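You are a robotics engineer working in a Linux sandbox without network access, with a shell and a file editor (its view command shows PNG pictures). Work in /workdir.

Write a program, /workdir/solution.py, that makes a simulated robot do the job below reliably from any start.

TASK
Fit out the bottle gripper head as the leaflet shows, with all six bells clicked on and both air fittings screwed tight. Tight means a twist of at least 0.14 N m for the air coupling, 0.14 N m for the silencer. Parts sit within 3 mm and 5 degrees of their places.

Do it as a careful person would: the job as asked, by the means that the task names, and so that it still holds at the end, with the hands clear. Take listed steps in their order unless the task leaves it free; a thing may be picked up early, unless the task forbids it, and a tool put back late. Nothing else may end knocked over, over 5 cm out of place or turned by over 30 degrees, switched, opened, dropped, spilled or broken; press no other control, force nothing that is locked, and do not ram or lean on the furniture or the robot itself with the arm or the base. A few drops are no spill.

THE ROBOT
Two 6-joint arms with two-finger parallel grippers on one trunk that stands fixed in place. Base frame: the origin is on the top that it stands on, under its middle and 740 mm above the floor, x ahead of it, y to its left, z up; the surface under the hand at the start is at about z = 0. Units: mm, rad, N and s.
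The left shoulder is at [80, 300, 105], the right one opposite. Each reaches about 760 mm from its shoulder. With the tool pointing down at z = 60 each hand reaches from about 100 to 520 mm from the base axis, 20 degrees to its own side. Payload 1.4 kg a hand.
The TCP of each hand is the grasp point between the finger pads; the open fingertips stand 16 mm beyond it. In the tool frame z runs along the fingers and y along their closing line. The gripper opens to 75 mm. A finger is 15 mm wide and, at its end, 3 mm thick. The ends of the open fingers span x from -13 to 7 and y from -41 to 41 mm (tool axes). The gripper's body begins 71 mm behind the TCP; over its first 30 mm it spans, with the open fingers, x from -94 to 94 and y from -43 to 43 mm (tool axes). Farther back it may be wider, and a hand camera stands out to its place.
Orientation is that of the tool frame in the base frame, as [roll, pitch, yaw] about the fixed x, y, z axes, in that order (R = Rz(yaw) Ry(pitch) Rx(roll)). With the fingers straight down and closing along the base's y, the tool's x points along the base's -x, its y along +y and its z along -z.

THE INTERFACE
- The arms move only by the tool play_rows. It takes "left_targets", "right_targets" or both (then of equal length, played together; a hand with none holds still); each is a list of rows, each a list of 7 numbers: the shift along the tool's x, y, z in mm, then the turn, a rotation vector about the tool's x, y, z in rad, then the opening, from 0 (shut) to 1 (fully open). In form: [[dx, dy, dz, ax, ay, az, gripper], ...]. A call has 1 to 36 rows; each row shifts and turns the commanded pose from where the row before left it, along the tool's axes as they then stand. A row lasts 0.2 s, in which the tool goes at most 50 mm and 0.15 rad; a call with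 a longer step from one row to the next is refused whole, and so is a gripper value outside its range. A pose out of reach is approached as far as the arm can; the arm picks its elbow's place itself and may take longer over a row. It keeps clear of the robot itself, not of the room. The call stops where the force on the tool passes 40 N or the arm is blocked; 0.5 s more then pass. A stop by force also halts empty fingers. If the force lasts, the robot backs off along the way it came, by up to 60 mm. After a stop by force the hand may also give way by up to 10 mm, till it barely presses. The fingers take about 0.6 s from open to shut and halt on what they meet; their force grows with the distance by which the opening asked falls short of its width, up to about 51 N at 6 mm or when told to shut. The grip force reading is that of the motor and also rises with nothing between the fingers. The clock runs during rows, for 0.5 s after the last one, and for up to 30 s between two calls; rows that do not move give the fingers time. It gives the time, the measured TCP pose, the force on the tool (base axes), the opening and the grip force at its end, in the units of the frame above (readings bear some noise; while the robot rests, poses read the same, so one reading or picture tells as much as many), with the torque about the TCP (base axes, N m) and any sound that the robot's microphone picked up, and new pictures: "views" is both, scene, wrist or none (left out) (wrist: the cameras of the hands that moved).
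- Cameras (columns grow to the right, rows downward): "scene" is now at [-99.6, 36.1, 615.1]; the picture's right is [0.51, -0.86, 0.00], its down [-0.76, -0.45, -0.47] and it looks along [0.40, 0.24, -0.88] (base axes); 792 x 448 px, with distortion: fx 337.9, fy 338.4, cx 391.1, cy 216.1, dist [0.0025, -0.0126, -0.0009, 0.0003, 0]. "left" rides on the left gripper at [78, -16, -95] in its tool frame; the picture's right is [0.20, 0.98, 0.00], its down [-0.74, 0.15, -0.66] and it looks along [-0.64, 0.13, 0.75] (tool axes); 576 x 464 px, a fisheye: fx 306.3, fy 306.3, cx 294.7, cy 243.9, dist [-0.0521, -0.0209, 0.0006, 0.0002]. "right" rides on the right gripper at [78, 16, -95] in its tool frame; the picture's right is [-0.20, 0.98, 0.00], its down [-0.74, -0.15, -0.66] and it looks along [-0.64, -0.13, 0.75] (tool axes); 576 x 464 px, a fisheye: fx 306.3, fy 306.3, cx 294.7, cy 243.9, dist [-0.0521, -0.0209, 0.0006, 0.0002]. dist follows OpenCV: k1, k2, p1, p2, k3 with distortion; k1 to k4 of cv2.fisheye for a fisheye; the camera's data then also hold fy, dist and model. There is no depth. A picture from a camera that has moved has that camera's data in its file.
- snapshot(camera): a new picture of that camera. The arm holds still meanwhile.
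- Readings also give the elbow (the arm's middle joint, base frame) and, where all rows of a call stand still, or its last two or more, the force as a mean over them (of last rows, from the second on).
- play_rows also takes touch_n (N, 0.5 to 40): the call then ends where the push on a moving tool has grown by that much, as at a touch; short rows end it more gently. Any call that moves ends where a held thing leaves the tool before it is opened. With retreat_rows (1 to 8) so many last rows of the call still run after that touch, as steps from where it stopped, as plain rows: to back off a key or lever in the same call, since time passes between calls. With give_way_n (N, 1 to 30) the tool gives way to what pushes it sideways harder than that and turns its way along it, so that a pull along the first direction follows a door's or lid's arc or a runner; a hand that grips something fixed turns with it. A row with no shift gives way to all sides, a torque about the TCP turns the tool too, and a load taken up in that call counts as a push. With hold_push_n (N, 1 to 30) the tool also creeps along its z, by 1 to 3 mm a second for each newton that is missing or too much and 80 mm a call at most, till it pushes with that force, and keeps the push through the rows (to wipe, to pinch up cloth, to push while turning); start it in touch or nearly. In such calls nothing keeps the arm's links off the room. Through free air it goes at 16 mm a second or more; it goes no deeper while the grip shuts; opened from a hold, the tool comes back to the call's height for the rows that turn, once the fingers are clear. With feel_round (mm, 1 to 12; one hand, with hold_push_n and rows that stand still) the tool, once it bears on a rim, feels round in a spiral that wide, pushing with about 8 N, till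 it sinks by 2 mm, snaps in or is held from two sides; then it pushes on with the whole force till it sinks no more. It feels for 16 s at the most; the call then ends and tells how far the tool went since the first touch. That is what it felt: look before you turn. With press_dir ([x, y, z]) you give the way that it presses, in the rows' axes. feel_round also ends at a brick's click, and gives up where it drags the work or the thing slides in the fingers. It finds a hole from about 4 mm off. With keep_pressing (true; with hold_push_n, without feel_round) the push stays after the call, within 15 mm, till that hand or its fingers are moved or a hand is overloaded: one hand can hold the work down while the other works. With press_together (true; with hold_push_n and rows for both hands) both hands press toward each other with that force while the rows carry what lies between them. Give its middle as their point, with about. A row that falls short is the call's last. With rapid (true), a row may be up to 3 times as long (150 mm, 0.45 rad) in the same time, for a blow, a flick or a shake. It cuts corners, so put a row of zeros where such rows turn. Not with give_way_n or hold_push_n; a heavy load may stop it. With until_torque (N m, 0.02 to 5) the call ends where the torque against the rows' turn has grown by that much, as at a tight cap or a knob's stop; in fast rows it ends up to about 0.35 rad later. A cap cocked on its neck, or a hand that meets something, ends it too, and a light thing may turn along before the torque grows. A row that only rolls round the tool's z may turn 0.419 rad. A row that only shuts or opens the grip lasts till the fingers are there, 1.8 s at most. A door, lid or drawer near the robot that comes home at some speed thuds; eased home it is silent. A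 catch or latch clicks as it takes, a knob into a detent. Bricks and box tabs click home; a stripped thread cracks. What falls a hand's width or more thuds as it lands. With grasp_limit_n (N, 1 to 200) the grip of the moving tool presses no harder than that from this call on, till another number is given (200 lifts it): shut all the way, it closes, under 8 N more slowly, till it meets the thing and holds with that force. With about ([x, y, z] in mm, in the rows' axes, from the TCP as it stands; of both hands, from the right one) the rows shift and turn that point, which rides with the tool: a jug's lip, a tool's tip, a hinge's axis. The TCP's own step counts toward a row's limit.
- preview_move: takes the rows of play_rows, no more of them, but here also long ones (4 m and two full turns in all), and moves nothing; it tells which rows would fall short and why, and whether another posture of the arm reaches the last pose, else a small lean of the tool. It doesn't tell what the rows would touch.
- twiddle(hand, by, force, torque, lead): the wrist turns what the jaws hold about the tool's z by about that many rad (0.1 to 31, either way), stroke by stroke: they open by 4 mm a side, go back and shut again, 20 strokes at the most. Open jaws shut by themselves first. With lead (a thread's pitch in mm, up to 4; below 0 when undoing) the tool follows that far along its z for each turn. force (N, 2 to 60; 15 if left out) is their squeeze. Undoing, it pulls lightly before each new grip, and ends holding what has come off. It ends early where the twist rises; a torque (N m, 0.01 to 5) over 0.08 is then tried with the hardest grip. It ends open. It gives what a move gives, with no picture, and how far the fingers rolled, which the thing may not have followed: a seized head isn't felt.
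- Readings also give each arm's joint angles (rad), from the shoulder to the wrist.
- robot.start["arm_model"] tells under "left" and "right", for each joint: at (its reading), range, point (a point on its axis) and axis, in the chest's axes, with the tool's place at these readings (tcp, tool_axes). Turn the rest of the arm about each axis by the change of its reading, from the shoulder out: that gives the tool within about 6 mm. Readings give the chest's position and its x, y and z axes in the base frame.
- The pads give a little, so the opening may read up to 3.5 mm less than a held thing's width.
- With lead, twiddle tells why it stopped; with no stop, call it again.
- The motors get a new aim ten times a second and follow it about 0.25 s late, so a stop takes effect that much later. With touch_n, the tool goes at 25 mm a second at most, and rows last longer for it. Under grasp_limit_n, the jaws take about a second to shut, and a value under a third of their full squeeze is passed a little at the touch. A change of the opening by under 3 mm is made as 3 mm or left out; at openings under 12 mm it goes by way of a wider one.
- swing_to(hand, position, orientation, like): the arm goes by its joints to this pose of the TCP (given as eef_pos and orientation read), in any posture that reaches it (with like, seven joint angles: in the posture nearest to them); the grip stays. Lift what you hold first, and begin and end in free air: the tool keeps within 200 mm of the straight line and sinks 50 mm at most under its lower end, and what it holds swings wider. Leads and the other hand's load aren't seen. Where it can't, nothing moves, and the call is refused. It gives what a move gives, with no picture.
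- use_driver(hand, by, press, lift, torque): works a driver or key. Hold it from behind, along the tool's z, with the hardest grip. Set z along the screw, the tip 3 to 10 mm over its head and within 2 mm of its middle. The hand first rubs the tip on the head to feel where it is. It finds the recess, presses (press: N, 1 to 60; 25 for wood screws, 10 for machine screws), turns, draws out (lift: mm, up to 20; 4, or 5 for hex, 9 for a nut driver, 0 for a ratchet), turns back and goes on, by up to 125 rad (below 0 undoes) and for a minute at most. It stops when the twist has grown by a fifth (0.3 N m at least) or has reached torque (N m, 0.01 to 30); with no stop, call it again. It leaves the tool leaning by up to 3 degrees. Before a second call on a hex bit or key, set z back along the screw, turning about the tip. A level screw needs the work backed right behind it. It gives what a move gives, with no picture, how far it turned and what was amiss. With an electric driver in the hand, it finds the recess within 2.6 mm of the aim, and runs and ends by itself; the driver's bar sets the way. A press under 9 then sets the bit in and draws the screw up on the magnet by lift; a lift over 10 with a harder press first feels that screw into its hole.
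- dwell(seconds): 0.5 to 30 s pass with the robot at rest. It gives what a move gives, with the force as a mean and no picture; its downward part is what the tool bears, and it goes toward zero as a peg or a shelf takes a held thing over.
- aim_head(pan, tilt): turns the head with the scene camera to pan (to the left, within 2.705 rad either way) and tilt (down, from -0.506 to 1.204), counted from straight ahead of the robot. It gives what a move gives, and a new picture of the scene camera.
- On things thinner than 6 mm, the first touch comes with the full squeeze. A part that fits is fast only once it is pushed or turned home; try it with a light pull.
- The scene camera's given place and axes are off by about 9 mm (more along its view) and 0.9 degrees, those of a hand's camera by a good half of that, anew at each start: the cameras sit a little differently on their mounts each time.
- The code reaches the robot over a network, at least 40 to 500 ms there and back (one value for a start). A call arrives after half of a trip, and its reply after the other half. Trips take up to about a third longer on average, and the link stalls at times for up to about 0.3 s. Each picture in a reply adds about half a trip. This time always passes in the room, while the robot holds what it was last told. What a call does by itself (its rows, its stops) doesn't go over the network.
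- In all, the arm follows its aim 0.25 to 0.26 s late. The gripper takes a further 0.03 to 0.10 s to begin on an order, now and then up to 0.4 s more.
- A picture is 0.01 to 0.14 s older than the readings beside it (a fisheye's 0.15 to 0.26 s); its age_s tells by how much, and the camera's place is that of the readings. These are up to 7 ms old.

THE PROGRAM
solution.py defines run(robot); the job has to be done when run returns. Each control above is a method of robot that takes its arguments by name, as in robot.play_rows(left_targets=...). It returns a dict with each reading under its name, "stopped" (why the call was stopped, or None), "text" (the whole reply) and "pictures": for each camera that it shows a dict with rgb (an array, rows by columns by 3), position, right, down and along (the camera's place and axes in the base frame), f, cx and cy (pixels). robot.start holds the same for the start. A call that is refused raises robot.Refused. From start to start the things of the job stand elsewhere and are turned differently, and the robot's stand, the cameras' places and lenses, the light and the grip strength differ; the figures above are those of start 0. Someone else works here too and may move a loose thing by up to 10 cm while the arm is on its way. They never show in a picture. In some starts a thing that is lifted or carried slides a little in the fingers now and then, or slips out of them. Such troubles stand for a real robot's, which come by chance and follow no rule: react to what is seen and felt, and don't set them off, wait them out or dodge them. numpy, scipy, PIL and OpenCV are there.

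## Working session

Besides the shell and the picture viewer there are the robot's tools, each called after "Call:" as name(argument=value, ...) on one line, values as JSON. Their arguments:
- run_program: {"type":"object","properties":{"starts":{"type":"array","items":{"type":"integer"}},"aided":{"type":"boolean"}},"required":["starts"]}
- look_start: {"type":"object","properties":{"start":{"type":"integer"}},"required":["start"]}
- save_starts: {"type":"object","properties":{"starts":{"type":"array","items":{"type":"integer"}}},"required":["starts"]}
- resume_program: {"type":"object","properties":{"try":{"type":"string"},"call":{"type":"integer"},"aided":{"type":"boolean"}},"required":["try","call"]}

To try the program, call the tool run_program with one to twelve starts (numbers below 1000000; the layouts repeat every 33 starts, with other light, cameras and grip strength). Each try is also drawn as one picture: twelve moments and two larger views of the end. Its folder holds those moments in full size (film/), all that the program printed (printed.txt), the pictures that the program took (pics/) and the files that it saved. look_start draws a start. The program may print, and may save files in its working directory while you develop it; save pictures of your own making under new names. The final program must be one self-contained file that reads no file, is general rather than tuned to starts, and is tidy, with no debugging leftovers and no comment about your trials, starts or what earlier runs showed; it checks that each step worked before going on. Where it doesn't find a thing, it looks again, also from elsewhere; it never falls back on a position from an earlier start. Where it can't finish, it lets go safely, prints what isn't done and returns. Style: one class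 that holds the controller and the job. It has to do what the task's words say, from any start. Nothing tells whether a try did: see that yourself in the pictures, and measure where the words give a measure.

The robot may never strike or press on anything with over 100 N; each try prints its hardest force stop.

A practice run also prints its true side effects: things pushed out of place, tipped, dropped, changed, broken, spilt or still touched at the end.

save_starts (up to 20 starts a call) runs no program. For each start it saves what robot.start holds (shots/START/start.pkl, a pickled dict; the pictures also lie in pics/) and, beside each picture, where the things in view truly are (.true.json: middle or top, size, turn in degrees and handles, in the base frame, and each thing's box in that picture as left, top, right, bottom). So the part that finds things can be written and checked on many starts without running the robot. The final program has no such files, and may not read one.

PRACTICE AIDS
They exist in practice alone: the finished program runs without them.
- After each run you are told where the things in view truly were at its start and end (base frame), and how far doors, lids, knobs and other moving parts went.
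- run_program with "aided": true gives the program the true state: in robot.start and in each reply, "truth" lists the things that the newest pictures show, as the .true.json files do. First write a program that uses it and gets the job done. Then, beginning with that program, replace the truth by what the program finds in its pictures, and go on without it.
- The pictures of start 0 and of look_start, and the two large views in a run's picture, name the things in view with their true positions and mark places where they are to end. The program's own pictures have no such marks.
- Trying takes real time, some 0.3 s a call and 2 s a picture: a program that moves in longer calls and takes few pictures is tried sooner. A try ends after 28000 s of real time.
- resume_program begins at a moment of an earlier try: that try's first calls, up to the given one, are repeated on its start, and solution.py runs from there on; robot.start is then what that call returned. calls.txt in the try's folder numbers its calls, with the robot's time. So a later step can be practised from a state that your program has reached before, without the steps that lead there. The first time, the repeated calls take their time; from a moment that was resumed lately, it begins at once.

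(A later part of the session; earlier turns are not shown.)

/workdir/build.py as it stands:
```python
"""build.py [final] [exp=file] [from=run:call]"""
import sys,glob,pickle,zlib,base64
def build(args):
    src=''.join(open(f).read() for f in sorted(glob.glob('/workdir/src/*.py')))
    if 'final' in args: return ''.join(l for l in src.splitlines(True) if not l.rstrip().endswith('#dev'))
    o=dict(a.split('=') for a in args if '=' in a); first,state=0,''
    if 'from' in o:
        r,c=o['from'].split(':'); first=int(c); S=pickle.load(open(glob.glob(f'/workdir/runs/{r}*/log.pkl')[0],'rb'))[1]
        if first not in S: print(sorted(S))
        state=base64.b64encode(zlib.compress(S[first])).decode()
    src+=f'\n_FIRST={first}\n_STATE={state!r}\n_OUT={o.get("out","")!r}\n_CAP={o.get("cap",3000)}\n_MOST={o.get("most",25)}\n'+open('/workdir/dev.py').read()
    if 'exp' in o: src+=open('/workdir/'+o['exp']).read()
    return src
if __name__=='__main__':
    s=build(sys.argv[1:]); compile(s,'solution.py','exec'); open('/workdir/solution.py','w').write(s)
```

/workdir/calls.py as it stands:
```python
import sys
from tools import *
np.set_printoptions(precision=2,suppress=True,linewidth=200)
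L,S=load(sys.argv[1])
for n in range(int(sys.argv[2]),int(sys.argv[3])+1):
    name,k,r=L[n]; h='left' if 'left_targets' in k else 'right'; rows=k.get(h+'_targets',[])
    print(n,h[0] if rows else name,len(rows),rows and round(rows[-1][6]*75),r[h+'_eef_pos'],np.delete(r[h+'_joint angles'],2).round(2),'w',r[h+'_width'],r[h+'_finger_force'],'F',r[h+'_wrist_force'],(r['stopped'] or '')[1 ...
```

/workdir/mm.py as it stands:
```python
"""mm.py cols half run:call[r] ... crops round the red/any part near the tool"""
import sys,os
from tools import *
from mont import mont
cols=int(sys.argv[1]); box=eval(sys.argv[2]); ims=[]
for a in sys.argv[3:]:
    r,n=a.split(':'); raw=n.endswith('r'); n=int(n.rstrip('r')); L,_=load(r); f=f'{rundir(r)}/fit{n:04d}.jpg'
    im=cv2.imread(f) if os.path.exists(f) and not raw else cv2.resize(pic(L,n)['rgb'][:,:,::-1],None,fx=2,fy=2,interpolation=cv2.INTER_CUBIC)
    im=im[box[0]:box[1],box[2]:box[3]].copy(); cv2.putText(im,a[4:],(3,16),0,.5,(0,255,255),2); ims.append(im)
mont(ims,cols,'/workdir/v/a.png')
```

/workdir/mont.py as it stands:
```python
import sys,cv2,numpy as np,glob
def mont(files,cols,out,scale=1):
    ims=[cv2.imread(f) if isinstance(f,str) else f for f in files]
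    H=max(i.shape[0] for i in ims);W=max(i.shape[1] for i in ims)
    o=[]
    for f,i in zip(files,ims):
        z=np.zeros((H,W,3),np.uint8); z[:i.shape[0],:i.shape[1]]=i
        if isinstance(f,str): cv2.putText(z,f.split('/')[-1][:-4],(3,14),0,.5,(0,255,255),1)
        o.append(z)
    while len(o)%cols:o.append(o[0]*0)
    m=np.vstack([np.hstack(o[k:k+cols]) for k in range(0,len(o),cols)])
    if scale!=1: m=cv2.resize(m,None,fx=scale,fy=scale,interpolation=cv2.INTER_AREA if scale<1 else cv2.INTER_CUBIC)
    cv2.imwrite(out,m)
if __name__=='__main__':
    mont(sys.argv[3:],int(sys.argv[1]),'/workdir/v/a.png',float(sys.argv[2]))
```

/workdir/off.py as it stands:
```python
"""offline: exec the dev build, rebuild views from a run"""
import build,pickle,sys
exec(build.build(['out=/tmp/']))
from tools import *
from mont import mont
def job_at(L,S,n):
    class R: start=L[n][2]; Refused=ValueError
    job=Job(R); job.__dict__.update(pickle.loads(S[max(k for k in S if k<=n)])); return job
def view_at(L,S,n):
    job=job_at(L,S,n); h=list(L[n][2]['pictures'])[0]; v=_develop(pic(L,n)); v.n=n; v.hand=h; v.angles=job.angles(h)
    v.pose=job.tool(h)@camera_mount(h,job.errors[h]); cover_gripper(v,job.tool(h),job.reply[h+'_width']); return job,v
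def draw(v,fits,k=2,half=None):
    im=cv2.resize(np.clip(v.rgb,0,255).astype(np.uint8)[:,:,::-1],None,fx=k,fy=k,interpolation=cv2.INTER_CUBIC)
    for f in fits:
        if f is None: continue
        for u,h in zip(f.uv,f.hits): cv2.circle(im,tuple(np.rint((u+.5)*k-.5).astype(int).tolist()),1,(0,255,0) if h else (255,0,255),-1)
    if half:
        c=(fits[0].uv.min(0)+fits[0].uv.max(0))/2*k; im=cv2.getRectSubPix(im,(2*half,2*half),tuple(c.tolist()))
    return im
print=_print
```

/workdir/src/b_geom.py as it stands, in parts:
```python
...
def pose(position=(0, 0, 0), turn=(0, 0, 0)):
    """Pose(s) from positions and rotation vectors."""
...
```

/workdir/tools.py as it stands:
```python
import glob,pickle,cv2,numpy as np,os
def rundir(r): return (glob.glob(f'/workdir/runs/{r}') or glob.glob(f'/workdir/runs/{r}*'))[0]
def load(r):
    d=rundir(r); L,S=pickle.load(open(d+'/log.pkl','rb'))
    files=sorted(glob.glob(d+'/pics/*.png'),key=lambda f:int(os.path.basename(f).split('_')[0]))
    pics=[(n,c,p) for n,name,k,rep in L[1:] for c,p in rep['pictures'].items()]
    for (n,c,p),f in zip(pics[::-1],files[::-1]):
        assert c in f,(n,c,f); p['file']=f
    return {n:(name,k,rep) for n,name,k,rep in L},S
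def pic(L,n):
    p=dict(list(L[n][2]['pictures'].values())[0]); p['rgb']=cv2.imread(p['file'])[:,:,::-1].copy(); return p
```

Call:
run_program(starts=[36,37,38,39,41,42,43,44,45,46,47,48])

```text
start 36: the program ran to its end; ended at 1408 s after 866 calls; force stops 0; side effects: none; picture: runs/024_start36/film.png
truly, at the start (base frame, mm): centring pin middle [226.0, -556.0, 18.0], turned -33.0 degrees; rubber sleeve middle [112.0, -147.0, 17.0], turned -50.0 degrees; centring pin middle [417.0, -532.0, 18.0], turned -5.0 degrees; rubber sleeve middle [277.0, -460.0, 17.0], turned 0.0 degrees; centring pin middle [386.0, -244.0, 18.0], turned -90.0 degrees; rubber sleeve middle [339.0, -344.0, 17.0], turned -84.0 degrees; centring pin middle [482.0, -155.0, 18.0], turned -24.0 degrees; centring pin middle [548.0, -344.0, 18.0], turned 21.0 degrees; rubber sleeve middle [404.0, -76.0, 17.0], turned 142.0 degrees; centring pin middle [418.0, -318.0, 18.0], turned -161.0 degrees; rubber sleeve middle [509.0, -250.0, 17.0], turned 58.0 degrees; guide bell middle [291.0, 213.0, 25.0], turned 119.0 degrees; guide bell middle [475.0, 428.0, 25.0], turned 40.0 degrees; guide bell middle [226.0, 480.0, 25.0], turned -139.0 degrees; guide bell middle [103.0, 163.0, 25.0], turned -87.0 degrees; guide bell middle [463.0, 157.0, 25.0], turned -163.0 degrees
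truly, at the end (base frame, mm): centring pin middle [263.0, 33.0, 52.0], turned 71.0 degrees; rubber sleeve middle [264.0, -50.0, 56.0], turned -20.0 degrees; centring pin middle [263.0, -50.0, 52.0], turned -111.0 degrees; rubber sleeve middle [346.0, 33.0, 56.0], turned 70.0 degrees; rubber sleeve middle [346.0, -133.0, 56.0], turned -47.0 degrees; rubber sleeve middle [264.0, -133.0, 56.0], turned 101.0 degrees; rubber sleeve middle [347.0, -50.0, 56.0], turned 152.0 degrees; centring pin middle [264.0, -132.0, 52.0], turned -86.0 degrees; rubber sleeve middle [264.0, 32.0, 56.0], turned 100.0 degrees; guide bell middle [264.0, 32.0, 71.0], turned 173.0 degrees; guide bell middle [346.0, -132.0, 71.0], turned -35.0 degrees; guide bell middle [264.0, -133.0, 71.0], turned 116.0 degrees; guide bell middle [346.0, 33.0, 71.0], turned -132.0 degrees; guide bell middle [346.0, -50.0, 71.0], turned 168.0 degrees; guide bell middle [264.0, -50.0, 71.0], turned 80.0 degrees; air coupling middle [305.0, 96.0, 62.0], turned 131.0 degrees
[866] 6 mishaps; The head is fitted out.

start 37: the program ran to its end; ended at 2403 s after 983 calls; force stops 0; side effects: none; picture: runs/024_start37/film.png
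truly, at the start (base frame, mm): centring pin middle [309.0, -378.0, 18.0], turned -137.0 degrees; rubber sleeve middle [135.0, -231.0, 17.0], turned 1.0 degrees; centring pin middle [151.0, -109.0, 18.0], turned 92.0 degrees; rubber sleeve middle [513.0, -543.0, 17.0], turned -97.0 degrees; centring pin middle [377.0, -429.0, 18.0], turned 96.0 degrees; rubber sleeve middle [388.0, -542.0, 17.0], turned 15.0 degrees; centring pin middle [480.0, -420.0, 18.0], turned -40.0 degrees; rubber sleeve middle [489.0, -94.0, 17.0], turned 169.0 degrees; centring pin middle [409.0, -53.0, 18.0], turned 142.0 degrees; rubber sleeve middle [269.0, -455.0, 17.0], turned 119.0 degrees; centring pin middle [322.0, -285.0, 18.0], turned -7.0 degrees; rubber sleeve middle [144.0, -450.0, 17.0], turned -83.0 degrees; guide bell middle [320.0, 173.0, 25.0], turned -22.0 degrees; guide bell middle [121.0, -15.0, 25.0], turned 90.0 degrees; guide bell middle [507.0, 394.0, 25.0], turned 48.0 degrees; guide bell middle [116.0, 126.0, 25.0], turned -96.0 degrees
truly, at the end (base frame, mm): centring pin middle [347.0, -50.0, 52.0], turned -77.0 degrees; rubber sleeve middle [264.0, -132.0, 56.0], turned -80.0 degrees; centring pin middle [263.0, -132.0, 52.0], turned 107.0 degrees; rubber sleeve middle [264.0, -50.0, 56.0], turned -11.0 degrees; rubber sleeve middle [263.0, 32.0, 56.0], turned 95.0 degrees; centring pin middle [264.0, 33.0, 52.0], turned 49.0 degrees; rubber sleeve middle [347.0, -133.0, 56.0], turned -153.0 degrees; centring pin middle [264.0, -49.0, 52.0], turned 156.0 degrees; rubber sleeve middle [347.0, 33.0, 56.0], turned -145.0 degrees; centring pin middle [346.0, 33.0, 52.0], turned 39.0 degrees; rubber sleeve middle [346.0, -51.0, 56.0], turned 49.0 degrees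; guide bell middle [346.0, -132.0, 71.0], turned -35.0 degrees; guide bell middle [264.0, -50.0, 71.0], turned 105.0 degrees; guide bell middle [264.0, -132.0, 71.0], turned -27.0 degrees; guide bell middle [264.0, 32.0, 71.0], turned -124.0 degrees; guide bell middle [346.0, 32.0, 71.0], turned -129.0 degrees
[984] 4 mishaps; on.py", line 2100, in f
    if _LOG[-1][3]['time'] > _CAP or _MISHAPS[0] > _MOST: raise KeyError('cap')
                                                          ^^^^^^^^^^^^^^^^^^^^^
KeyError: 'cap'

start 38: the program ran to its end; ended at 1572 s after 757 calls; force stops 0; side effects: none; picture: runs/024_start38/film.png
truly, at the start (base frame, mm): centring pin middle [217.0, -167.0, 18.0], turned -124.0 degrees; rubber sleeve middle [171.0, 92.0, 17.0], turned -107.0 degrees; centring pin middle [457.0, -11.0, 18.0], turned 122.0 degrees; rubber sleeve middle [330.0, -441.0, 17.0], turned 121.0 degrees; centring pin middle [342.0, -328.0, 18.0], turned -24.0 degrees; rubber sleeve middle [654.0, -252.0, 17.0], turned -176.0 degrees; centring pin middle [354.0, -222.0, 18.0], turned -21.0 degrees; rubber sleeve middle [248.0, -249.0, 17.0], turned 153.0 degrees; centring pin middle [445.0, -307.0, 18.0], turned -124.0 degrees; rubber sleeve middle [478.0, -163.0, 17.0], turned -95.0 degrees; centring pin middle [364.0, -128.0, 18.0], turned -150.0 degrees; rubber sleeve middle [468.0, -389.0, 17.0], turned 96.0 degrees; guide bell middle [463.0, 381.0, 25.0], turned -48.0 degrees; guide bell middle [95.0, 112.0, 25.0], turned 81.0 degrees; guide bell middle [274.0, 424.0, 25.0], turned -103.0 degrees; guide bell middle [424.0, 118.0, 25.0], turned 129.0 degrees
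truly, at the end (base frame, mm): centring pin middle [264.0, 51.0, 52.0], turned -79.0 degrees; rubber sleeve middle [264.0, 50.0, 56.0], turned -142.0 degrees; centring pin middle [347.0, -33.0, 52.0], turned 135.0 degrees; rubber sleeve middle [347.0, 50.0, 56.0], turned -168.0 degrees; centring pin middle [347.0, 133.0, 52.0], turned 50.0 degrees; rubber sleeve middle [264.0, -33.0, 56.0], turned -125.0 degrees; centring pin middle [346.0, 50.0, 52.0], turned 8.0 degrees; rubber sleeve middle [347.0, -33.0, 56.0], turned -167.0 degrees; centring pin middle [264.0, 133.0, 52.0], turned -63.0 degrees; rubber sleeve middle [346.0, 133.0, 56.0], turned -60.0 degrees; centring pin middle [264.0, -32.0, 52.0], turned 16.0 degrees; rubber sleeve middle [264.0, 133.0, 56.0], turned 154.0 degrees; guide bell middle [346.0, -33.0, 71.0], turned -120.0 degrees; guide bell middle [264.0, 133.0, 71.0], turned 36.0 degrees; guide bell middle [427.0, 180.0, 33.0], turned -54.0 degrees; guide bell middle [346.0, 50.0, 71.0], turned -61.0 degrees
[757] 5 mishaps; Not done: bell, coupling, silencer

start 39: the program ran to its end; ended at 1928 s after 923 calls; force stops 0; side effects: none; picture: runs/024_start39/film.png
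truly, at the start (base frame, mm): centring pin middle [281.0, -260.0, 18.0], turned 99.0 degrees; rubber sleeve middle [127.0, -36.0, 17.0], turned 22.0 degrees; centring pin middle [354.0, -128.0, 18.0], turned 168.0 degrees; rubber sleeve middle [488.0, -81.0, 17.0], turned -81.0 degrees; centring pin middle [131.0, -199.0, 18.0], turned 105.0 degrees; rubber sleeve middle [362.0, -397.0, 17.0], turned -106.0 degrees; centring pin middle [500.0, -11.0, 18.0], turned 147.0 degrees; rubber sleeve middle [465.0, -431.0, 17.0], turned -5.0 degrees; centring pin middle [430.0, -251.0, 18.0], turned 50.0 degrees; rubber sleeve middle [577.0, -202.0, 17.0], turned -69.0 degrees; centring pin middle [180.0, -428.0, 18.0], turned 148.0 degrees; rubber sleeve middle [540.0, -309.0, 17.0], turned 123.0 degrees; guide bell middle [163.0, 127.0, 25.0], turned -163.0 degrees; guide bell middle [160.0, 219.0, 25.0], turned -147.0 degrees; guide bell middle [277.0, 580.0, 25.0], turned 61.0 degrees; guide bell middle [296.0, 442.0, 25.0], turned 76.0 degrees
truly, at the end (base frame, mm): centring pin middle [264.0, 50.0, 52.0], turned -164.0 degrees; rubber sleeve middle [264.0, 132.0, 56.0], turned -7.0 degrees; centring pin middle [263.0, -32.0, 52.0], turned -59.0 degrees; rubber sleeve middle [346.0, -33.0, 56.0], turned -21.0 degrees; rubber sleeve middle [347.0, 50.0, 56.0], turned -34.0 degrees; rubber sleeve middle [264.0, 50.0, 56.0], turned 70.0 degrees; centring pin middle [264.0, 133.0, 52.0], turned 111.0 degrees; rubber sleeve middle [263.0, -32.0, 56.0], turned -29.0 degrees; rubber sleeve middle [346.0, 132.0, 56.0], turned 163.0 degrees; guide bell middle [346.0, 133.0, 71.0], turned 78.0 degrees; guide bell middle [346.0, 50.0, 71.0], turned -87.0 degrees;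 guide bell middle [264.0, -33.0, 71.0], turned -28.0 degrees; guide bell middle [346.0, -33.0, 71.0], turned 0.0 degrees; guide bell middle [264.0, 50.0, 71.0], turned -149.0 degrees; guide bell middle [264.0, 133.0, 71.0], turned -90.0 degrees; air coupling middle [305.0, 196.0, 62.0], turned -86.0 degrees
[923] 4 mishaps; The head is fitted out.

start 41: the program ran to its end; ended at 1202 s after 679 calls; force stops 12, the hardest at 60 N; side effects: neck bell is still touched; picture: runs/024_start41/film.png
truly, at the start (base frame, mm): centring pin middle [164.0, -174.0, 18.0], turned -31.0 degrees; rubber sleeve middle [462.0, 134.0, 17.0], turned 165.0 degrees; centring pin middle [127.0, -94.0, 18.0], turned -32.0 degrees; rubber sleeve middle [354.0, -35.0, 17.0], turned -64.0 degrees; centring pin middle [265.0, -47.0, 18.0], turned 90.0 degrees; rubber sleeve middle [274.0, 26.0, 17.0], turned 121.0 degrees; centring pin middle [391.0, 52.0, 18.0], turned -88.0 degrees; rubber sleeve middle [369.0, -209.0, 17.0], turned 54.0 degrees; centring pin middle [523.0, -224.0, 18.0], turned -82.0 degrees; rubber sleeve middle [480.0, 32.0, 17.0], turned 95.0 degrees; centring pin middle [596.0, -26.0, 18.0], turned -135.0 degrees; rubber sleeve middle [134.0, 101.0, 17.0], turned -79.0 degrees; guide bell middle [446.0, 463.0, 25.0], turned 43.0 degrees; guide bell middle [119.0, 646.0, 25.0], turned 111.0 degrees; guide bell middle [575.0, 590.0, 25.0], turned 102.0 degrees; guide bell middle [448.0, 313.0, 25.0], turned -23.0 degrees
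truly, at the end (base frame, mm): centring pin middle [347.0, 332.0, 52.0], turned 59.0 degrees; centring pin middle [347.0, 250.0, 52.0], turned 30.0 degrees; rubber sleeve middle [346.0, 333.0, 56.0], turned 0.0 degrees; centring pin middle [263.0, 168.0, 52.0], turned 106.0 degrees; rubber sleeve middle [346.0, 250.0, 56.0], turned 171.0 degrees; centring pin middle [264.0, 333.0, 52.0], turned 57.0 degrees; rubber sleeve middle [264.0, 332.0, 56.0], turned -170.0 degrees; rubber sleeve middle [264.0, 250.0, 56.0], turned 130.0 degrees; centring pin middle [264.0, 250.0, 52.0], turned -46.0 degrees; rubber sleeve middle [264.0, 168.0, 56.0], turned -93.0 degrees; guide bell middle [446.0, 463.0, 25.0], turned 43.0 degrees; guide bell middle [347.0, 167.0, 122.0], turned 29.0 degrees; guide bell middle [575.0, 590.0, 25.0], turned 102.0 degrees; guide bell middle [346.0, 167.0, 71.0], turned -33.0 degrees; silencer middle [335.0, 454.0, 14.0], turned 28.0 degrees; leaflet middle [640.0, 269.0, 133.0], turned -86.0 degrees
[680] 15 mishaps; on.py", line 2100, in f
    if _LOG[-1][3]['time'] > _CAP or _MISHAPS[0] > _MOST: raise KeyError('cap')
                                                          ^^^^^^^^^^^^^^^^^^^^^
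KeyError: 'cap'

start 42: the program ran to its end; ended at 1874 s after 909 calls; force stops 0; side effects: none; picture: runs/024_start42/film.png
truly, at the start (base frame, mm): centring pin middle [259.0, -623.0, 18.0], turned 145.0 degrees; rubber sleeve middle [149.0, -406.0, 17.0], turned -110.0 degrees; centring pin middle [417.0, -437.0, 18.0], turned 112.0 degrees; rubber sleeve middle [486.0, -388.0, 17.0], turned 129.0 degrees; centring pin middle [397.0, -646.0, 18.0], turned -8.0 degrees; rubber sleeve middle [308.0, -548.0, 17.0], turned 176.0 degrees; centring pin middle [447.0, -243.0, 18.0], turned 175.0 degrees; rubber sleeve middle [608.0, -606.0, 17.0], turned 164.0 degrees; centring pin middle [254.0, -481.0, 18.0], turned -86.0 degrees; rubber sleeve middle [114.0, -190.0, 17.0], turned -169.0 degrees; centring pin middle [520.0, -529.0, 18.0], turned -92.0 degrees; rubber sleeve middle [72.0, -582.0, 17.0], turned 26.0 degrees; guide bell middle [116.0, -112.0, 25.0], turned 5.0 degrees; guide bell middle [157.0, 257.0, 25.0], turned -178.0 degrees; guide bell middle [110.0, 13.0, 25.0], turned 163.0 degrees; guide bell middle [534.0, 157.0, 25.0], turned -106.0 degrees
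truly, at the end (base frame, mm): rubber sleeve middle [264.0, -118.0, 56.0], turned -87.0 degrees; centring pin middle [264.0, -201.0, 52.0], turned 39.0 degrees; rubber sleeve middle [264.0, -283.0, 56.0], turned 115.0 degrees; centring pin middle [264.0, -117.0, 52.0], turned 82.0 degrees; rubber sleeve middle [347.0, -118.0, 56.0], turned -113.0 degrees; rubber sleeve middle [264.0, -200.0, 56.0], turned -150.0 degrees; rubber sleeve middle [347.0, -283.0, 56.0], turned 71.0 degrees; centring pin middle [264.0, -282.0, 52.0], turned -35.0 degrees; rubber sleeve middle [347.0, -200.0, 56.0], turned 129.0 degrees; guide bell middle [264.0, -282.0, 71.0], turned -13.0 degrees; guide bell middle [346.0, -283.0, 71.0], turned 46.0 degrees; guide bell middle [346.0, -200.0, 71.0], turned 58.0 degrees; guide bell middle [346.0, -118.0, 71.0], turned -153.0 degrees; guide bell middle [264.0, -118.0, 71.0], turned 73.0 degrees; guide bell middle [264.0, -200.0, 71.0], turned 88.0 degrees; air coupling middle [305.0, -54.0, 62.0], turned 75.0 degrees
[909] 6 mishaps; The head is fitted out.

start 43: the program ran to its end; ended at 1499 s after 861 calls; force stops 0; side effects: none; picture: runs/024_start43/film.png
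truly, at the start (base frame, mm): centring pin middle [160.0, -115.0, 18.0], turned -145.0 degrees; rubber sleeve middle [336.0, -274.0, 17.0], turned 39.0 degrees; centring pin middle [280.0, -439.0, 18.0], turned 91.0 degrees; rubber sleeve middle [410.0, -430.0, 17.0], turned 154.0 degrees; centring pin middle [238.0, -310.0, 18.0], turned -9.0 degrees; rubber sleeve middle [435.0, -293.0, 17.0], turned -90.0 degrees; centring pin middle [378.0, -510.0, 18.0], turned 125.0 degrees; rubber sleeve middle [582.0, -307.0, 17.0], turned 171.0 degrees; centring pin middle [477.0, -202.0, 18.0], turned -171.0 degrees; rubber sleeve middle [124.0, -219.0, 17.0], turned -137.0 degrees; centring pin middle [415.0, 19.0, 18.0], turned 100.0 degrees; rubber sleeve middle [654.0, -355.0, 17.0], turned -115.0 degrees; guide bell middle [206.0, 187.0, 25.0], turned -66.0 degrees; guide bell middle [425.0, 359.0, 25.0], turned 66.0 degrees; guide bell middle [241.0, 307.0, 25.0], turned 12.0 degrees; guide bell middle [348.0, 170.0, 25.0], turned -1.0 degrees
truly, at the end (base frame, mm): rubber sleeve middle [347.0, 33.0, 56.0], turned 64.0 degrees; centring pin middle [264.0, 33.0, 52.0], turned -180.0 degrees; rubber sleeve middle [346.0, -51.0, 56.0], turned -153.0 degrees; centring pin middle [264.0, -50.0, 52.0], turned 81.0 degrees; rubber sleeve middle [264.0, 33.0, 56.0], turned -38.0 degrees; rubber sleeve middle [347.0, -132.0, 56.0], turned -151.0 degrees; rubber sleeve middle [264.0, -50.0, 56.0], turned 116.0 degrees; rubber sleeve middle [264.0, -132.0, 56.0], turned -75.0 degrees; guide bell middle [264.0, -50.0, 71.0], turned -75.0 degrees; guide bell middle [264.0, 33.0, 71.0], turned -155.0 degrees; guide bell middle [346.0, -50.0, 71.0], turned -79.0 degrees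; guide bell middle [264.0, -133.0, 71.0], turned 14.0 degrees; guide bell middle [346.0, -132.0, 71.0], turned 41.0 degrees; guide bell middle [346.0, 32.0, 71.0], turned -9.0 degrees; air coupling middle [305.0, 96.0, 62.0], turned 25.0 degrees; silencer middle [305.0, -196.0, 63.0], turned 25.0 degrees
[861] 5 mishaps; The head is fitted out.

start 44: the program ran to its end; ended at 1500 s after 784 calls; force stops 0; side effects: none; picture: runs/024_start44/film.png
truly, at the start (base frame, mm): centring pin middle [330.0, -209.0, 18.0], turned -176.0 degrees; rubber sleeve middle [486.0, -423.0, 17.0], turned 61.0 degrees; centring pin middle [408.0, -57.0, 18.0], turned 86.0 degrees; rubber sleeve middle [235.0, -204.0, 17.0], turned 54.0 degrees; centring pin middle [393.0, -213.0, 18.0], turned 172.0 degrees; rubber sleeve middle [103.0, -436.0, 17.0], turned -12.0 degrees; centring pin middle [459.0, -164.0, 18.0], turned -31.0 degrees; rubber sleeve middle [252.0, -303.0, 17.0], turned 63.0 degrees; centring pin middle [562.0, -251.0, 18.0], turned 82.0 degrees; rubber sleeve middle [324.0, -383.0, 17.0], turned -95.0 degrees; centring pin middle [390.0, 11.0, 18.0], turned 51.0 degrees; rubber sleeve middle [454.0, -274.0, 17.0], turned -104.0 degrees; guide bell middle [512.0, 288.0, 25.0], turned 151.0 degrees; guide bell middle [635.0, 321.0, 25.0], turned -175.0 degrees; guide bell middle [170.0, 205.0, 25.0], turned -89.0 degrees; guide bell middle [473.0, 24.0, 25.0], turned -3.0 degrees
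truly, at the end (base frame, mm): centring pin middle [264.0, 83.0, 52.0], turned -119.0 degrees; rubber sleeve middle [347.0, 83.0, 56.0], turned 109.0 degrees; centring pin middle [264.0, 0.0, 52.0], turned 131.0 degrees; rubber sleeve middle [265.0, 0.0, 56.0], turned 88.0 degrees; rubber sleeve middle [346.0, -82.0, 56.0], turned 22.0 degrees; centring pin middle [346.0, 0.0, 52.0], turned -1.0 degrees; rubber sleeve middle [264.0, -83.0, 56.0], turned 134.0 degrees; centring pin middle [346.0, -82.0, 52.0], turned 81.0 degrees; rubber sleeve middle [346.0, 0.0, 56.0], turned 0.0 degrees; centring pin middle [263.0, -83.0, 52.0], turned 96.0 degrees; rubber sleeve middle [264.0, 82.0, 56.0], turned -46.0 degrees; guide bell middle [346.0, -83.0, 71.0], turned 91.0 degrees; guide bell middle [264.0, 82.0, 71.0], turned 140.0 degrees; guide bell middle [346.0, 0.0, 71.0], turned -134.0 degrees; guide bell middle [264.0, 0.0, 71.0], turned 4.0 degrees; guide bell middle [346.0, 82.0, 71.0], turned -157.0 degrees
[784] 6 mishaps; The head is fitted out.

start 45: the program ran to its end; ended at 2402 s after 1068 calls; force stops 0; side effects: neck bell on the floor; picture: runs/024_start45/film.png
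truly, at the start (base frame, mm): centring pin middle [236.0, -328.0, 18.0], turned -178.0 degrees; rubber sleeve middle [139.0, -448.0, 17.0], turned -136.0 degrees; centring pin middle [333.0, -618.0, 18.0], turned 158.0 degrees; rubber sleeve middle [419.0, -380.0, 17.0], turned -178.0 degrees; centring pin middle [254.0, -668.0, 18.0], turned -81.0 degrees; rubber sleeve middle [175.0, -324.0, 17.0], turned 9.0 degrees; centring pin middle [308.0, -355.0, 18.0], turned -62.0 degrees; rubber sleeve middle [365.0, -485.0, 17.0], turned -172.0 degrees; centring pin middle [421.0, -548.0, 18.0], turned 161.0 degrees; rubber sleeve middle [438.0, -628.0, 17.0], turned -39.0 degrees; centring pin middle [495.0, -376.0, 18.0], turned 141.0 degrees; rubber sleeve middle [521.0, -464.0, 17.0], turned -161.0 degrees; guide bell middle [198.0, -111.0, 25.0], turned -52.0 degrees; guide bell middle [378.0, 387.0, 25.0], turned 152.0 degrees; guide bell middle [179.0, 221.0, 25.0], turned -155.0 degrees; guide bell middle [475.0, 190.0, 25.0], turned 47.0 degrees
truly, at the end (base frame, mm): centring pin middle [264.0, -232.0, 52.0], turned -57.0 degrees; rubber sleeve middle [263.0, -68.0, 56.0], turned 5.0 degrees; centring pin middle [264.0, -68.0, 52.0], turned -112.0 degrees; rubber sleeve middle [346.0, -67.0, 56.0], turned -136.0 degrees; rubber sleeve middle [346.0, -233.0, 56.0], turned -60.0 degrees; centring pin middle [264.0, -150.0, 52.0], turned -17.0 degrees; rubber sleeve middle [347.0, -150.0, 56.0], turned -115.0 degrees; rubber sleeve middle [264.0, -233.0, 56.0], turned 7.0 degrees; rubber sleeve middle [264.0, -150.0, 56.0], turned -112.0 degrees; guide bell middle [346.0, -233.0, 71.0], turned -16.0 degrees; guide bell middle [346.0, -150.0, 71.0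], turned -120.0 degrees; guide bell middle [264.0, -68.0, 71.0], turned 130.0 degrees; guide bell middle [346.0, -67.0, 71.0], turned -102.0 degrees; guide bell middle [264.0, -150.0, 71.0], turned -34.0 degrees; air coupling middle [293.0, 169.0, 14.0], turned -176.0 degrees; silencer middle [544.0, -13.0, 14.0], turned -1.0 degrees
[1069] 3 mishaps; on.py", line 2100, in f
    if _LOG[-1][3]['time'] > _CAP or _MISHAPS[0] > _MOST: raise KeyError('cap')
                                                          ^^^^^^^^^^^^^^^^^^^^^
KeyError: 'cap'

start 46: the program ran to its end; ended at 1307 s after 678 calls; force stops 6, the hardest at 56 N; side effects: neck bell on the floor; neck bell is still touched; picture: runs/024_start46/film.png
truly, at the start (base frame, mm): centring pin middle [94.0, -677.0, 18.0], turned -134.0 degrees; rubber sleeve middle [298.0, -693.0, 17.0], turned 53.0 degrees; rubber sleeve middle [387.0, -484.0, 17.0], turned 77.0 degrees; centring pin middle [237.0, -500.0, 18.0], turned 111.0 degrees; rubber sleeve middle [147.0, -541.0, 17.0], turned 137.0 degrees; centring pin middle [329.0, -582.0, 18.0], turned 1.0 degrees; rubber sleeve middle [466.0, -448.0, 17.0], turned 1.0 degrees; centring pin middle [430.0, -289.0, 18.0], turned 97.0 degrees; rubber sleeve middle [441.0, -569.0, 17.0], turned 73.0 degrees; centring pin middle [506.0, -651.0, 18.0], turned -151.0 degrees; rubber sleeve middle [190.0, -253.0, 17.0], turned -32.0 degrees; guide bell middle [295.0, 165.0, 25.0], turned 146.0 degrees; guide bell middle [474.0, -149.0, 25.0], turned -111.0 degrees; guide bell middle [412.0, 89.0, 25.0], turned -61.0 degrees; guide bell middle [341.0, -22.0, 25.0], turned -148.0 degrees; guide bell middle [581.0, 101.0, 25.0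], turned -91.0 degrees
truly, at the end (base frame, mm): centring pin middle [263.0, -168.0, 52.0], turned -29.0 degrees; rubber sleeve middle [263.0, -168.0, 56.0], turned 154.0 degrees; centring pin middle [264.0, -332.0, 52.0], turned -16.0 degrees; rubber sleeve middle [346.0, -332.0, 56.0], turned -156.0 degrees; centring pin middle [347.0, -250.0, 52.0], turned 61.0 degrees; rubber sleeve middle [347.0, -250.0, 56.0], turned 25.0 degrees; centring pin middle [346.0, -332.0, 52.0], turned 97.0 degrees; rubber sleeve middle [264.0, -250.0, 56.0], turned 129.0 degrees; centring pin middle [264.0, -250.0, 52.0], turned -122.0 degrees; rubber sleeve middle [263.0, -332.0, 56.0], turned -172.0 degrees; guide bell middle [264.0, -168.0, 71.0], turned -101.0 degrees; guide bell middle [348.0, -166.0, 121.0], turned 164.0 degrees; guide bell middle [461.0, 175.0, 27.0], turned -31.0 degrees; guide bell middle [346.0, -167.0, 71.0], turned -166.0 degrees; guide bell middle [581.0, 101.0, 25.0], turned -91.0 degrees; air coupling middle [324.0, 286.0, 14.0], turned 94.0 degrees
[679] 15 mishaps; on.py", line 2100, in f
    if _LOG[-1][3]['time'] > _CAP or _MISHAPS[0] > _MOST: raise KeyError('cap')
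                                                          ^^^^^^^^^^^^^^^^^^^^^
KeyError: 'cap'

start 47: the program ran to its end; ended at 1273 s after 710 calls; force stops 11, the hardest at 51 N; side effects: neck bell is still touched; picture: runs/024_start47/film.png
truly, at the start (base frame, mm): centring pin middle [458.0, -272.0, 18.0], turned -174.0 degrees; rubber sleeve middle [272.0, -44.0, 17.0], turned 156.0 degrees; centring pin middle [143.0, 69.0, 18.0], turned 33.0 degrees; rubber sleeve middle [181.0, 193.0, 17.0], turned -19.0 degrees; centring pin middle [318.0, -346.0, 18.0], turned -8.0 degrees; rubber sleeve middle [386.0, -237.0, 17.0], turned -28.0 degrees; centring pin middle [105.0, -148.0, 18.0], turned 12.0 degrees; rubber sleeve middle [315.0, -191.0, 17.0], turned 94.0 degrees; centring pin middle [394.0, -122.0, 18.0], turned -106.0 degrees; rubber sleeve middle [492.0, 26.0, 17.0], turned 120.0 degrees; centring pin middle [373.0, -45.0, 18.0], turned -33.0 degrees; rubber sleeve middle [525.0, -323.0, 17.0], turned -49.0 degrees; guide bell middle [461.0, 265.0, 25.0], turned -79.0 degrees; guide bell middle [357.0, 359.0, 25.0], turned 138.0 degrees; guide bell middle [49.0, 466.0, 25.0], turned 75.0 degrees; guide bell middle [411.0, 158.0, 25.0], turned -3.0 degrees
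truly, at the end (base frame, mm): centring pin middle [263.0, 150.0, 52.0], turned -114.0 degrees; rubber sleeve middle [263.0, 232.0, 56.0], turned -38.0 degrees; centring pin middle [263.0, 68.0, 52.0], turned 42.0 degrees; rubber sleeve middle [346.0, 67.0, 56.0], turned -42.0 degrees; centring pin middle [264.0, 232.0, 52.0], turned 128.0 degrees; rubber sleeve middle [346.0, 232.0, 56.0], turned 39.0 degrees; rubber sleeve middle [264.0, 150.0, 56.0], turned 142.0 degrees; centring pin middle [346.0, 232.0, 52.0], turned -76.0 degrees; centring pin middle [346.0, 67.0, 52.0], turned 1.0 degrees; rubber sleeve middle [264.0, 68.0, 56.0], turned 10.0 degrees; guide bell middle [346.0, 67.0, 71.0], turned -124.0 degrees; guide bell middle [357.0, 359.0, 25.0], turned 138.0 degrees; guide bell middle [348.0, 150.0, 121.0], turned -60.0 degrees; guide bell middle [412.0, 159.0, 25.0], turned -2.0 degrees; guide bell middle [346.0, 150.0, 71.0], turned -29.0 degrees; guide bell middle [426.0, 600.0, 25.0], turned 144.0 degrees
[711] 15 mishaps; on.py", line 2100, in f
    if _LOG[-1][3]['time'] > _CAP or _MISHAPS[0] > _MOST: raise KeyError('cap')
                                                          ^^^^^^^^^^^^^^^^^^^^^
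KeyError: 'cap'

start 48: the program ran to its end; ended at 1571 s after 887 calls; force stops 0; side effects: none; picture: runs/024_start48/film.png
truly, at the start (base frame, mm): centring pin middle [167.0, 8.0, 18.0], turned -175.0 degrees; rubber sleeve middle [265.0, -81.0, 17.0], turned 65.0 degrees; centring pin middle [152.0, -70.0, 18.0], turned -14.0 degrees; rubber sleeve middle [280.0, -207.0, 17.0], turned -14.0 degrees; centring pin middle [355.0, -257.0, 18.0], turned -119.0 degrees; rubber sleeve middle [385.0, -357.0, 17.0], turned 78.0 degrees; centring pin middle [436.0, -160.0, 18.0], turned 73.0 degrees; rubber sleeve middle [458.0, 116.0, 17.0], turned 169.0 degrees; centring pin middle [366.0, -129.0, 18.0], turned 16.0 degrees; rubber sleeve middle [455.0, 52.0, 17.0], turned -67.0 degrees; centring pin middle [468.0, -250.0, 18.0], turned 146.0 degrees; rubber sleeve middle [512.0, -145.0, 17.0], turned -133.0 degrees; guide bell middle [555.0, 550.0, 25.0], turned 90.0 degrees; guide bell middle [178.0, 136.0, 25.0], turned -153.0 degrees; guide bell middle [133.0, 580.0, 25.0], turned -79.0 degrees; guide bell middle [336.0, 452.0, 25.0], turned -142.0 degrees
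truly, at the end (base frame, mm): centring pin middle [264.0, 232.0, 52.0], turned -151.0 degrees; rubber sleeve middle [346.0, 67.0, 56.0], turned 96.0 degrees; centring pin middle [347.0, 67.0, 52.0], turned 15.0 degrees; rubber sleeve middle [346.0, 150.0, 56.0], turned 30.0 degrees; rubber sleeve middle [264.0, 67.0, 56.0], turned 128.0 degrees; centring pin middle [264.0, 150.0, 52.0], turned 118.0 degrees; rubber sleeve middle [264.0, 232.0, 56.0], turned 52.0 degrees; centring pin middle [264.0, 67.0, 52.0], turned 49.0 degrees; rubber sleeve middle [347.0, 233.0, 56.0], turned -75.0 degrees; rubber sleeve middle [264.0, 150.0, 56.0], turned -76.0 degrees; guide bell middle [346.0, 233.0, 71.0], turned 60.0 degrees; guide bell middle [346.0, 150.0, 71.0], turned -138.0 degrees; guide bell middle [264.0, 232.0, 71.0], turned 74.0 degrees; guide bell middle [346.0, 68.0, 71.0], turned 158.0 degrees; guide bell middle [264.0, 67.0, 71.0], turned 25.0 degrees; guide bell middle [264.0, 150.0, 71.0], turned -86.0 degrees
[887] 4 mishaps; The head is fitted out.
```

```bash
cd /workdir; for s in 37 38 41 45 46 47; do echo "== $s"; grep -E '!!|DROP|no plan' runs/024_start$s/say.txt | grep -v injected | sed 's/Trying again: //' | cut -c1-100 | head -9; done; for s in 36 39 42 43 44 48; do echo "== $s $(grep -E '!!|DROP|no plan' runs/024_start$s/say.txt | grep -v injected | sed 's/Trying again: //; s/DROPPED//' | cut -c1-48 | tr -s ' ' | tr '\n' ';')"; done
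```

```text
== 37
[308]   DROPPED bell [248. 101. 162.] [-69. 144. 162.]
[375]   DROPPED bell [371.  -9. 183.] [ 51.  33. 183.]
[493]   DROPPED bell [310.  84. 163.] [ -8. 126. 163.]
[562] bell no plan, missing 1
[733]   DROPPED silencer [ 312. -170.  158.] [ -10. -128.  158.]
[797] silencer no plan, missing 1
[815] silencer no plan, missing 0
[874] silencer no plan, missing 1
[927] silencer no plan, missing 1
== 38
[345]   DROPPED bell [309. 125. 163.] [ 32.  71. 163.]
[396]   DROPPED bell [343.  20. 166.] [ 66. -34. 166.]
[409] !! a move was stopped: stopped in row 4 (left hand): the held thing left the tool; the command
[428]   DROPPED bell [337.  -8. 162.] [ 61. -62. 162.]
[536] !! a move was stopped: stopped in row 6 (right hand): the held thing left the tool; the comman
[757] !! Not done: bell, coupling, silencer
== 41
[88]   DROPPED pin [374. 186. 166.] [ 69. -60. 166.]
[395]   DROPPED bell [342. 162. 160.] [ 38. -84. 160.]
[414] !! a move was stopped: stopped in row 1 (left hand): the force on the tool passed its limit at
[438] !! a move was stopped: stopped in row 1 (left hand): the force on the tool passed its limit at
[462] !! a move was stopped: stopped in row 1 (left hand): the force on the tool passed its limit at
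[486] !! a move was stopped: stopped in row 1 (left hand): the force on the tool passed its limit at
[510] !! a move was stopped: stopped in row 1 (left hand): the force on the tool passed its limit at
[534] !! a move was stopped: stopped in row 1 (left hand): the force on the tool passed its limit at
[538] !! a move was stopped: stopped in row 3 (left hand): the held thing left the tool; the command
== 45
[306]   DROPPED bell [ 295. -123.  164.] [ -5.  20. 164.]
[359]   DROPPED bell [333. -66. 170.] [ 33.  76. 170.]
[407]   DROPPED bell [377. -34. 163.] [ 77. 108. 163.]
[596] bell no plan, missing 1
[633] bell no plan, missing 1
[671] bell no plan, missing 1
[713] bell no plan, missing 1
[760] bell no plan, missing 1
[800] bell no plan, missing 1
== 46
[119] !! the robot is in its own way
[151] !! the robot is in its own way
[163] !! the robot is in its own way
[175] !! the robot is in its own way
[187] !! the robot is in its own way
[370]   DROPPED bell [ 325. -171.  160.] [ 40.  82. 160.]
[389] !! a move was stopped: stopped in row 1 (right hand): the force on the tool passed its limit a
[413] !! a move was stopped: stopped in row 1 (right hand): the force on the tool passed its limit a
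[435]   DROPPED bell [ 348. -202.  163.] [ 63.  50. 163.]
== 47
[29]   DROPPED pin [266.  76. 166.] [-41. -73. 166.]
[204]   DROPPED sleeve [353.  81. 160.] [ 46. -68. 160.]
[422]   DROPPED bell [348. 148. 160.] [ 41.  -2. 160.]
[466] !! a move was stopped: stopped in row 1 (left hand): the force on the tool passed its limit at
[490] !! a move was stopped: stopped in row 1 (left hand): the force on the tool passed its limit at
[514] !! a move was stopped: stopped in row 1 (left hand): the force on the tool passed its limit at
[538] !! a move was stopped: stopped in row 1 (left hand): the force on the tool passed its limit at
[562] !! a move was stopped: stopped in row 1 (left hand): the force on the tool passed its limit at
[586] !! a move was stopped: stopped in row 1 (left hand): the force on the tool passed its limit at
== 36 [33] pin [380. 13. 162.] [ 55. 60. 162.];[72] pin [304. 20. 162.] [-21. 69. 162.];[515] bell [322. 68. 172.] [ -2. 117. 172.];[591] !! a swing was stopped: stopped in row 19 ;[606] !! a swing was stopped: stopped in row 15 ;[636] !! a move was stopped: stopped in row 4 (l;[866] !! The head is fitted out.;
== 39 [321] bell [322. 54. 162.] [ 17. 13. 162.];[373] bell [367. -21. 160.] [ 62. -63. 160.];[440] bell [346. 187. 177.] [ 39. 146. 177.];[823] silencer [235. -26. 181.] [-70. -68. 18;[923] !! The head is fitted out.;
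== 42 [32] pin [ 347. -115. 160.] [ 39. 81. 160.];[186] !! a swing was stopped: stopped in row 11 ;[279] !! a move was stopped: stopped in row 6 (r;[320] sleeve [ 372. -143. 163.] [ 64. 52. 1;[473] !! a swing was stopped: stopped in row 10 ;[516] bell [259. -87. 170.] [-49. 109. 170.];[909] !! The head is fitted out.;
== 43 [166] !! a move was stopped: stopped in row 5 (r;[328] bell [310. 86. 158.] [ -7. 136. 158.];[346] bell [388. -7. 160.] [ 72. 45. 160.];[363] bell [374. -31. 164.] [ 58. 20. 164.];[746] silencer [ 296. -159. 159.] [ -19. -10;[861] !! The head is fitted out.;
== 44 [187] sleeve [ 308. -133. 165.] [ -10. -136.;[252] sleeve [379. -32. 159.] [ 61. -35. 159.;[269] sleeve [375. -62. 168.] [ 57. -65. 168.;[344] !! the fingers missed a sleeve;[356] !! the fingers missed a sleeve;[604] coupling [324. 166. 161.] [ 7. 163. 16;[784] !! The head is fitted out.;
== 48 [37] pin [262. 33. 161.] [ -27. -118. 161.];[97] !! a move was stopped: stopped in row 6 (ri;[313] sleeve [359. 157. 162.] [ 70. 6. 162.;[472] bell [348. 118. 163.] [ 59. -33. 163.];[887] !! The head is fitted out.;
```

```bash
cd /workdir; sh() { echo "== $1"; awk -F'[][]' -v a=$2 -v b=$3 '$2>=a && $2<=b' runs/024_start$1/say.txt | grep -vE ' (lower|over|down|held|grip|grooves) ' | sed 's/np.float64//g; s/array//g' | cut -c1-140 | head -$4; }; sh 41 395 416 16; sh 47 422 450 14; sh 46 95 190 24; sh 38 536 600 22
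```

```text
== 41
[395]   DROPPED bell [342. 162. 160.] [ 38. -84. 160.]
[395] !! Trying again: a swing was stopped: injected drop
[399] search [449. 186.  20.] 2.0 {'bell': 1}
[400] bell left cost -7.8 [118. 642.   1.] 0 -> [ 41.26 -82.52   0.  ] lean 9 w 53.0 t 731.2
[403]   pick (0.94, ([-0.54, -0.06, -0.35]), 0)
[411]   plate [-0.04  1.05 -1.35]
[413]   plate False
[414] stopped: stopped in row 1 (left hand): the force on the tool passed its limit at 50 N (the readings are from after the stop); the comm
[414] !! Trying again: a move was stopped: stopped in row 1 (left hand): the force on the tool passed its limit at 50 N (the readings are fr
== 47
[422]   DROPPED bell [348. 148. 160.] [ 41.  -2. 160.]
[422] !! Trying again: a swing was stopped: injected drop
[426] search [452. 159.  20.] 2.0 {'bell': 1}
[427] search [452.  89.  20.] 2.0 {'bell': 1}
[429]   tumbled bell None None
[429] search [452. 229.  20.] 2.0 {'bell': 1}
[431]   tumbled bell 0.28846153846153844 None
[431]   tumbled bell 0.6870175438596491 ((0.8876404494382022), ([360.25, 361.43,  -0.69]), (3.5341158518229645))
[431]   tumbled bell 0.28846153846153844 None
[431] search [307. 190.  70.] 2.0 {'bell': 1}
[433] search [307.  25.  70.] 2.0 {'bell': 1}
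[435]   tumbled bell False ((0.6194690265486725), ([405.05, 150.67,  15.51]), (11.11781731189647))
[435] search [307. 108.  70.] 2.0 {'bell': 1}
[437] search [452. 159.  20.] 2.0 {'bell': 1}
== 46
[97]   pick (1.0, ([-0.27, -0.13,  0.4 ]), 0)
[105]   plate [-0.01 -0.32 -0.19]
[114]   sits 1.0 0.0
[114] pin right cost -1.1 [ 105. -392.   -0.] 0 -> [-41.26   0.     0.  ] lean 11 w 12.8 t 226.7
[118]   pick (0.96, ([0.28, 1.14, 1.54]), 0)
[119] !! Trying again: the robot is in its own way
[125] pin right cost -1.0 [ 487. -652.   -2.] 0 -> [-41.26   0.     0.  ] lean 29 w 12.8 t 246.8
[128]   pick (0.87, ([-0.82, -2.33,  1.18]), 0)
[136]   plate [-0.16 -0.29 -0.03]
[145]   sits 1.0 0.0
[145] pin right cost 5.3 [ 105. -391.    1.] 0 -> [-41.26 -82.52   0.  ] lean 0 w 12.8 t 282.6
[149]   pick (0.99, ([ 0.76, -0.53, -0.25]), 0)
[151] !! Trying again: the robot is in its own way
[159] pin right cost 15.8 [ 106. -392.    0.] 0 -> [-41.26 -82.52   0.  ] lean 11 w 12.8 t 305.3
[162]   pick (0.95, ([-0.31,  1.33, -0.22]), 0)
[163] !! Trying again: the robot is in its own way
[171] pin right cost 22.8 [ 106. -392.   -1.] 0 -> [ 173. -615.   34.] lean 35 w 12.8 t 328.3
[174]   pick (1.0, ([-0.62,  1.35,  1.78]), 0)
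[175] !! Trying again: the robot is in its own way
[183] pin right cost 26.7 [ 106. -392.    0.] 0 -> [ 173. -615.   34.] lean 35 w 12.8 t 350.7
[186]   pick (1.0, ([-0.13,  1.09,  0.79]), 0)
[187] !! Trying again: the robot is in its own way
== 38
[544] bell right cost -8.9 [420.  52.   0.] 0 -> [41.26 82.52  0.  ] lean 29 w 53.0 t 951.2
[547]   pick (0.91, ([0.05, 0.24, 0.81]), 1)
[547] bell right cost 68.4 [420.  51.  51.] 178 -> [ 367. -251.   41.] lean 29 w 53.0 t 957.5
[551]   pick (0.99, ([-0.12,  0.26, -0.28]), 178)
[563] bell right cost 10.6 [ 366. -237.   27.] 90 -> [ 317. -251.   37.] lean 38 w 53.0 t 985.7
[567]   pick (0.9, ([-0.78, 34.49, -0.03]), 90)
[567] bell right cost 14.5 [ 365. -202.   27.] 90 -> [ 317. -251.   37.] lean 38 w 53.0 t 993.7
[571]   pick (0.92, ([ 0.59,  0.07, -0.05]), 90)
[583] bell right cost -9.6 [ 318. -251.    0.] 0 -> [41.26 82.52  0.  ] lean 29 w 53.0 t 1018.4
[587]   pick (0.89, ([ 0.07, -3.85,  0.19]), 0)
[595]   plate [ 0.49 -0.05  0.98]
```

```bash
cd /workdir; sh() { echo "== $1"; awk -F'[][]' -v a=$2 -v b=$3 '$2>=a && $2<=b' runs/024_start$1/say.txt | grep -vE ' (lower|over|down|held|grip|grooves) ' | sed 's/np.float64//g; s/array//g' | cut -c1-140 | head -$4; }; sh 38 660 700 12; python3 calls.py 024_start46 119 119 | cut -c1-700; python3 - <<'EOF'
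exec(open('/workdir/off.py').read())
L,S=load('024_start46')
for n in 119,151,187: print(L[n][2]['text'][:260].replace('\n',' '))
L,S=load('024_start41'); job=job_at(L,S,400); print([(t.kind,t.pose[:3,3].round().tolist()) for t in job.things], job.stages)
L,S=load('024_start47'); job=job_at(L,S,460); print([(t.kind,t.pose[:3,3].round().tolist()) for t in job.things], job.stages)
EOF
rm -f v/a.png; python3 mm.py 3 "(0,600,250,850)" 024_start41:398 024_start47:425 024_start47:435 024_start47:437 024_start38:690 024_start37:815 2>&1 | tail -1; python3 calls.py 024_start38 680 700 | grep -i wrist | cut -c1-60 | head -5
```

```text
== 38
[660]   pick (0.43, ([-1.65, -8.24,  1.64]), 89)
[660] search [422. 169.  20.] 2.0 {'bell': 1}
[661] bell left cost 0.5 [385. 170.  25.] 90 -> [382. 451.  45.] lean 7 w 49.5 t 1258.5
[665]   pick (0.4, ([ 6.8 , -2.97, -0.54]), 90)
[665] search [422. 169.  20.] 2.0 {'bell': 1}
[666] bell left cost 0.5 [385. 170.  25.] 90 -> [378. 450.  50.] lean 7 w 49.5 t 1275.3
[670]   pick (0.41, ([-0.72,  1.65,  0.34]), 90)
[670] search [422. 169.  20.] 2.0 {'bell': 1}
[671] bell left cost 0.8 [385. 170.  25.] 90 -> [409. 427.  36.] lean 16 w 49.5 t 1291.7
[675]   pick (0.34, ([ 8.2 , -3.44,  0.43]), 90)
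[675] search [422. 169.  20.] 2.0 {'bell': 1}
[676] bell left cost 0.4 [384. 171.  26.] 90 -> [410. 427.  44.] lean 2 w 49.5 t 1308.2
119 r 3 31 [117.8, -399.5, 49.3] [-1.34 -0.3   2.43  1.16  1.5   0.53] w 30.6 0.1 F [-0.6, 0.0, -0.6]  
time: 238.0 left_eef_pos: [-70.7, 583.9, 285.4] left_orientation: [-3.135, 0.539, -1.134] left_wrist_force: [0.6, -0.4, 0.1] left_torque: [-0.02, 0.03, -0.01] left_width: 75.0 left_finger_force: 0.1 left_joint angles: [-2.005, 0.003, 0.0, 1.194, 1.407, 1.564, 
time: 293.6 left_eef_pos: [-70.7, 583.9, 285.4] left_orientation: [-3.135, 0.539, -1.134] left_wrist_force: [0.4, -0.2, 0.6] left_torque: [-0.02, -0.01, 0.01] left_width: 75.0 left_finger_force: 0.1 left_joint angles: [-2.005, 0.003, 0.0, 1.194, 1.407, 1.564, 
time: 360.0 left_eef_pos: [-70.7, 583.8, 285.4] left_orientation: [-3.135, 0.539, -1.134] left_wrist_force: [0.4, 0.1, -0.2] left_torque: [0.0, 0.0, 0.01] left_width: 75.0 left_finger_force: 0.0 left_joint angles: [-2.005, 0.003, 0.0, 1.194, 1.407, 1.564, 0.0]
[('bell', [576.0, 587.0, -0.0]), ('bell', [445.0, 459.0, 1.0]), ('bell', [205.0, 463.0, 0.0]), ('silencer', [314.0, 440.0, 13.0]), ('bell', [118.0, 642.0, 1.0]), ('coupling', [335.0, 550.0, 12.0]), ('bell', [392.0, 689.0, 0.0]), ('bell', [390.0, 180.0, -2.0])] [2, 2, 2, 2, 2, 2]
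[('bell', [50.0, 465.0, 3.0]), ('coupling', [309.0, 629.0, 12.0]), ('silencer', [282.0, 512.0, 13.0]), ('bell', [429.0, 598.0, 1.0]), ('bell', [359.0, 359.0, 0.0]), ('bell', [420.0, 152.0, -4.0]), ('bell', [414.0, 159.0, 0.0])] [2, 2, 3, 2, 2, 2]
IndexError: list index out of range
```

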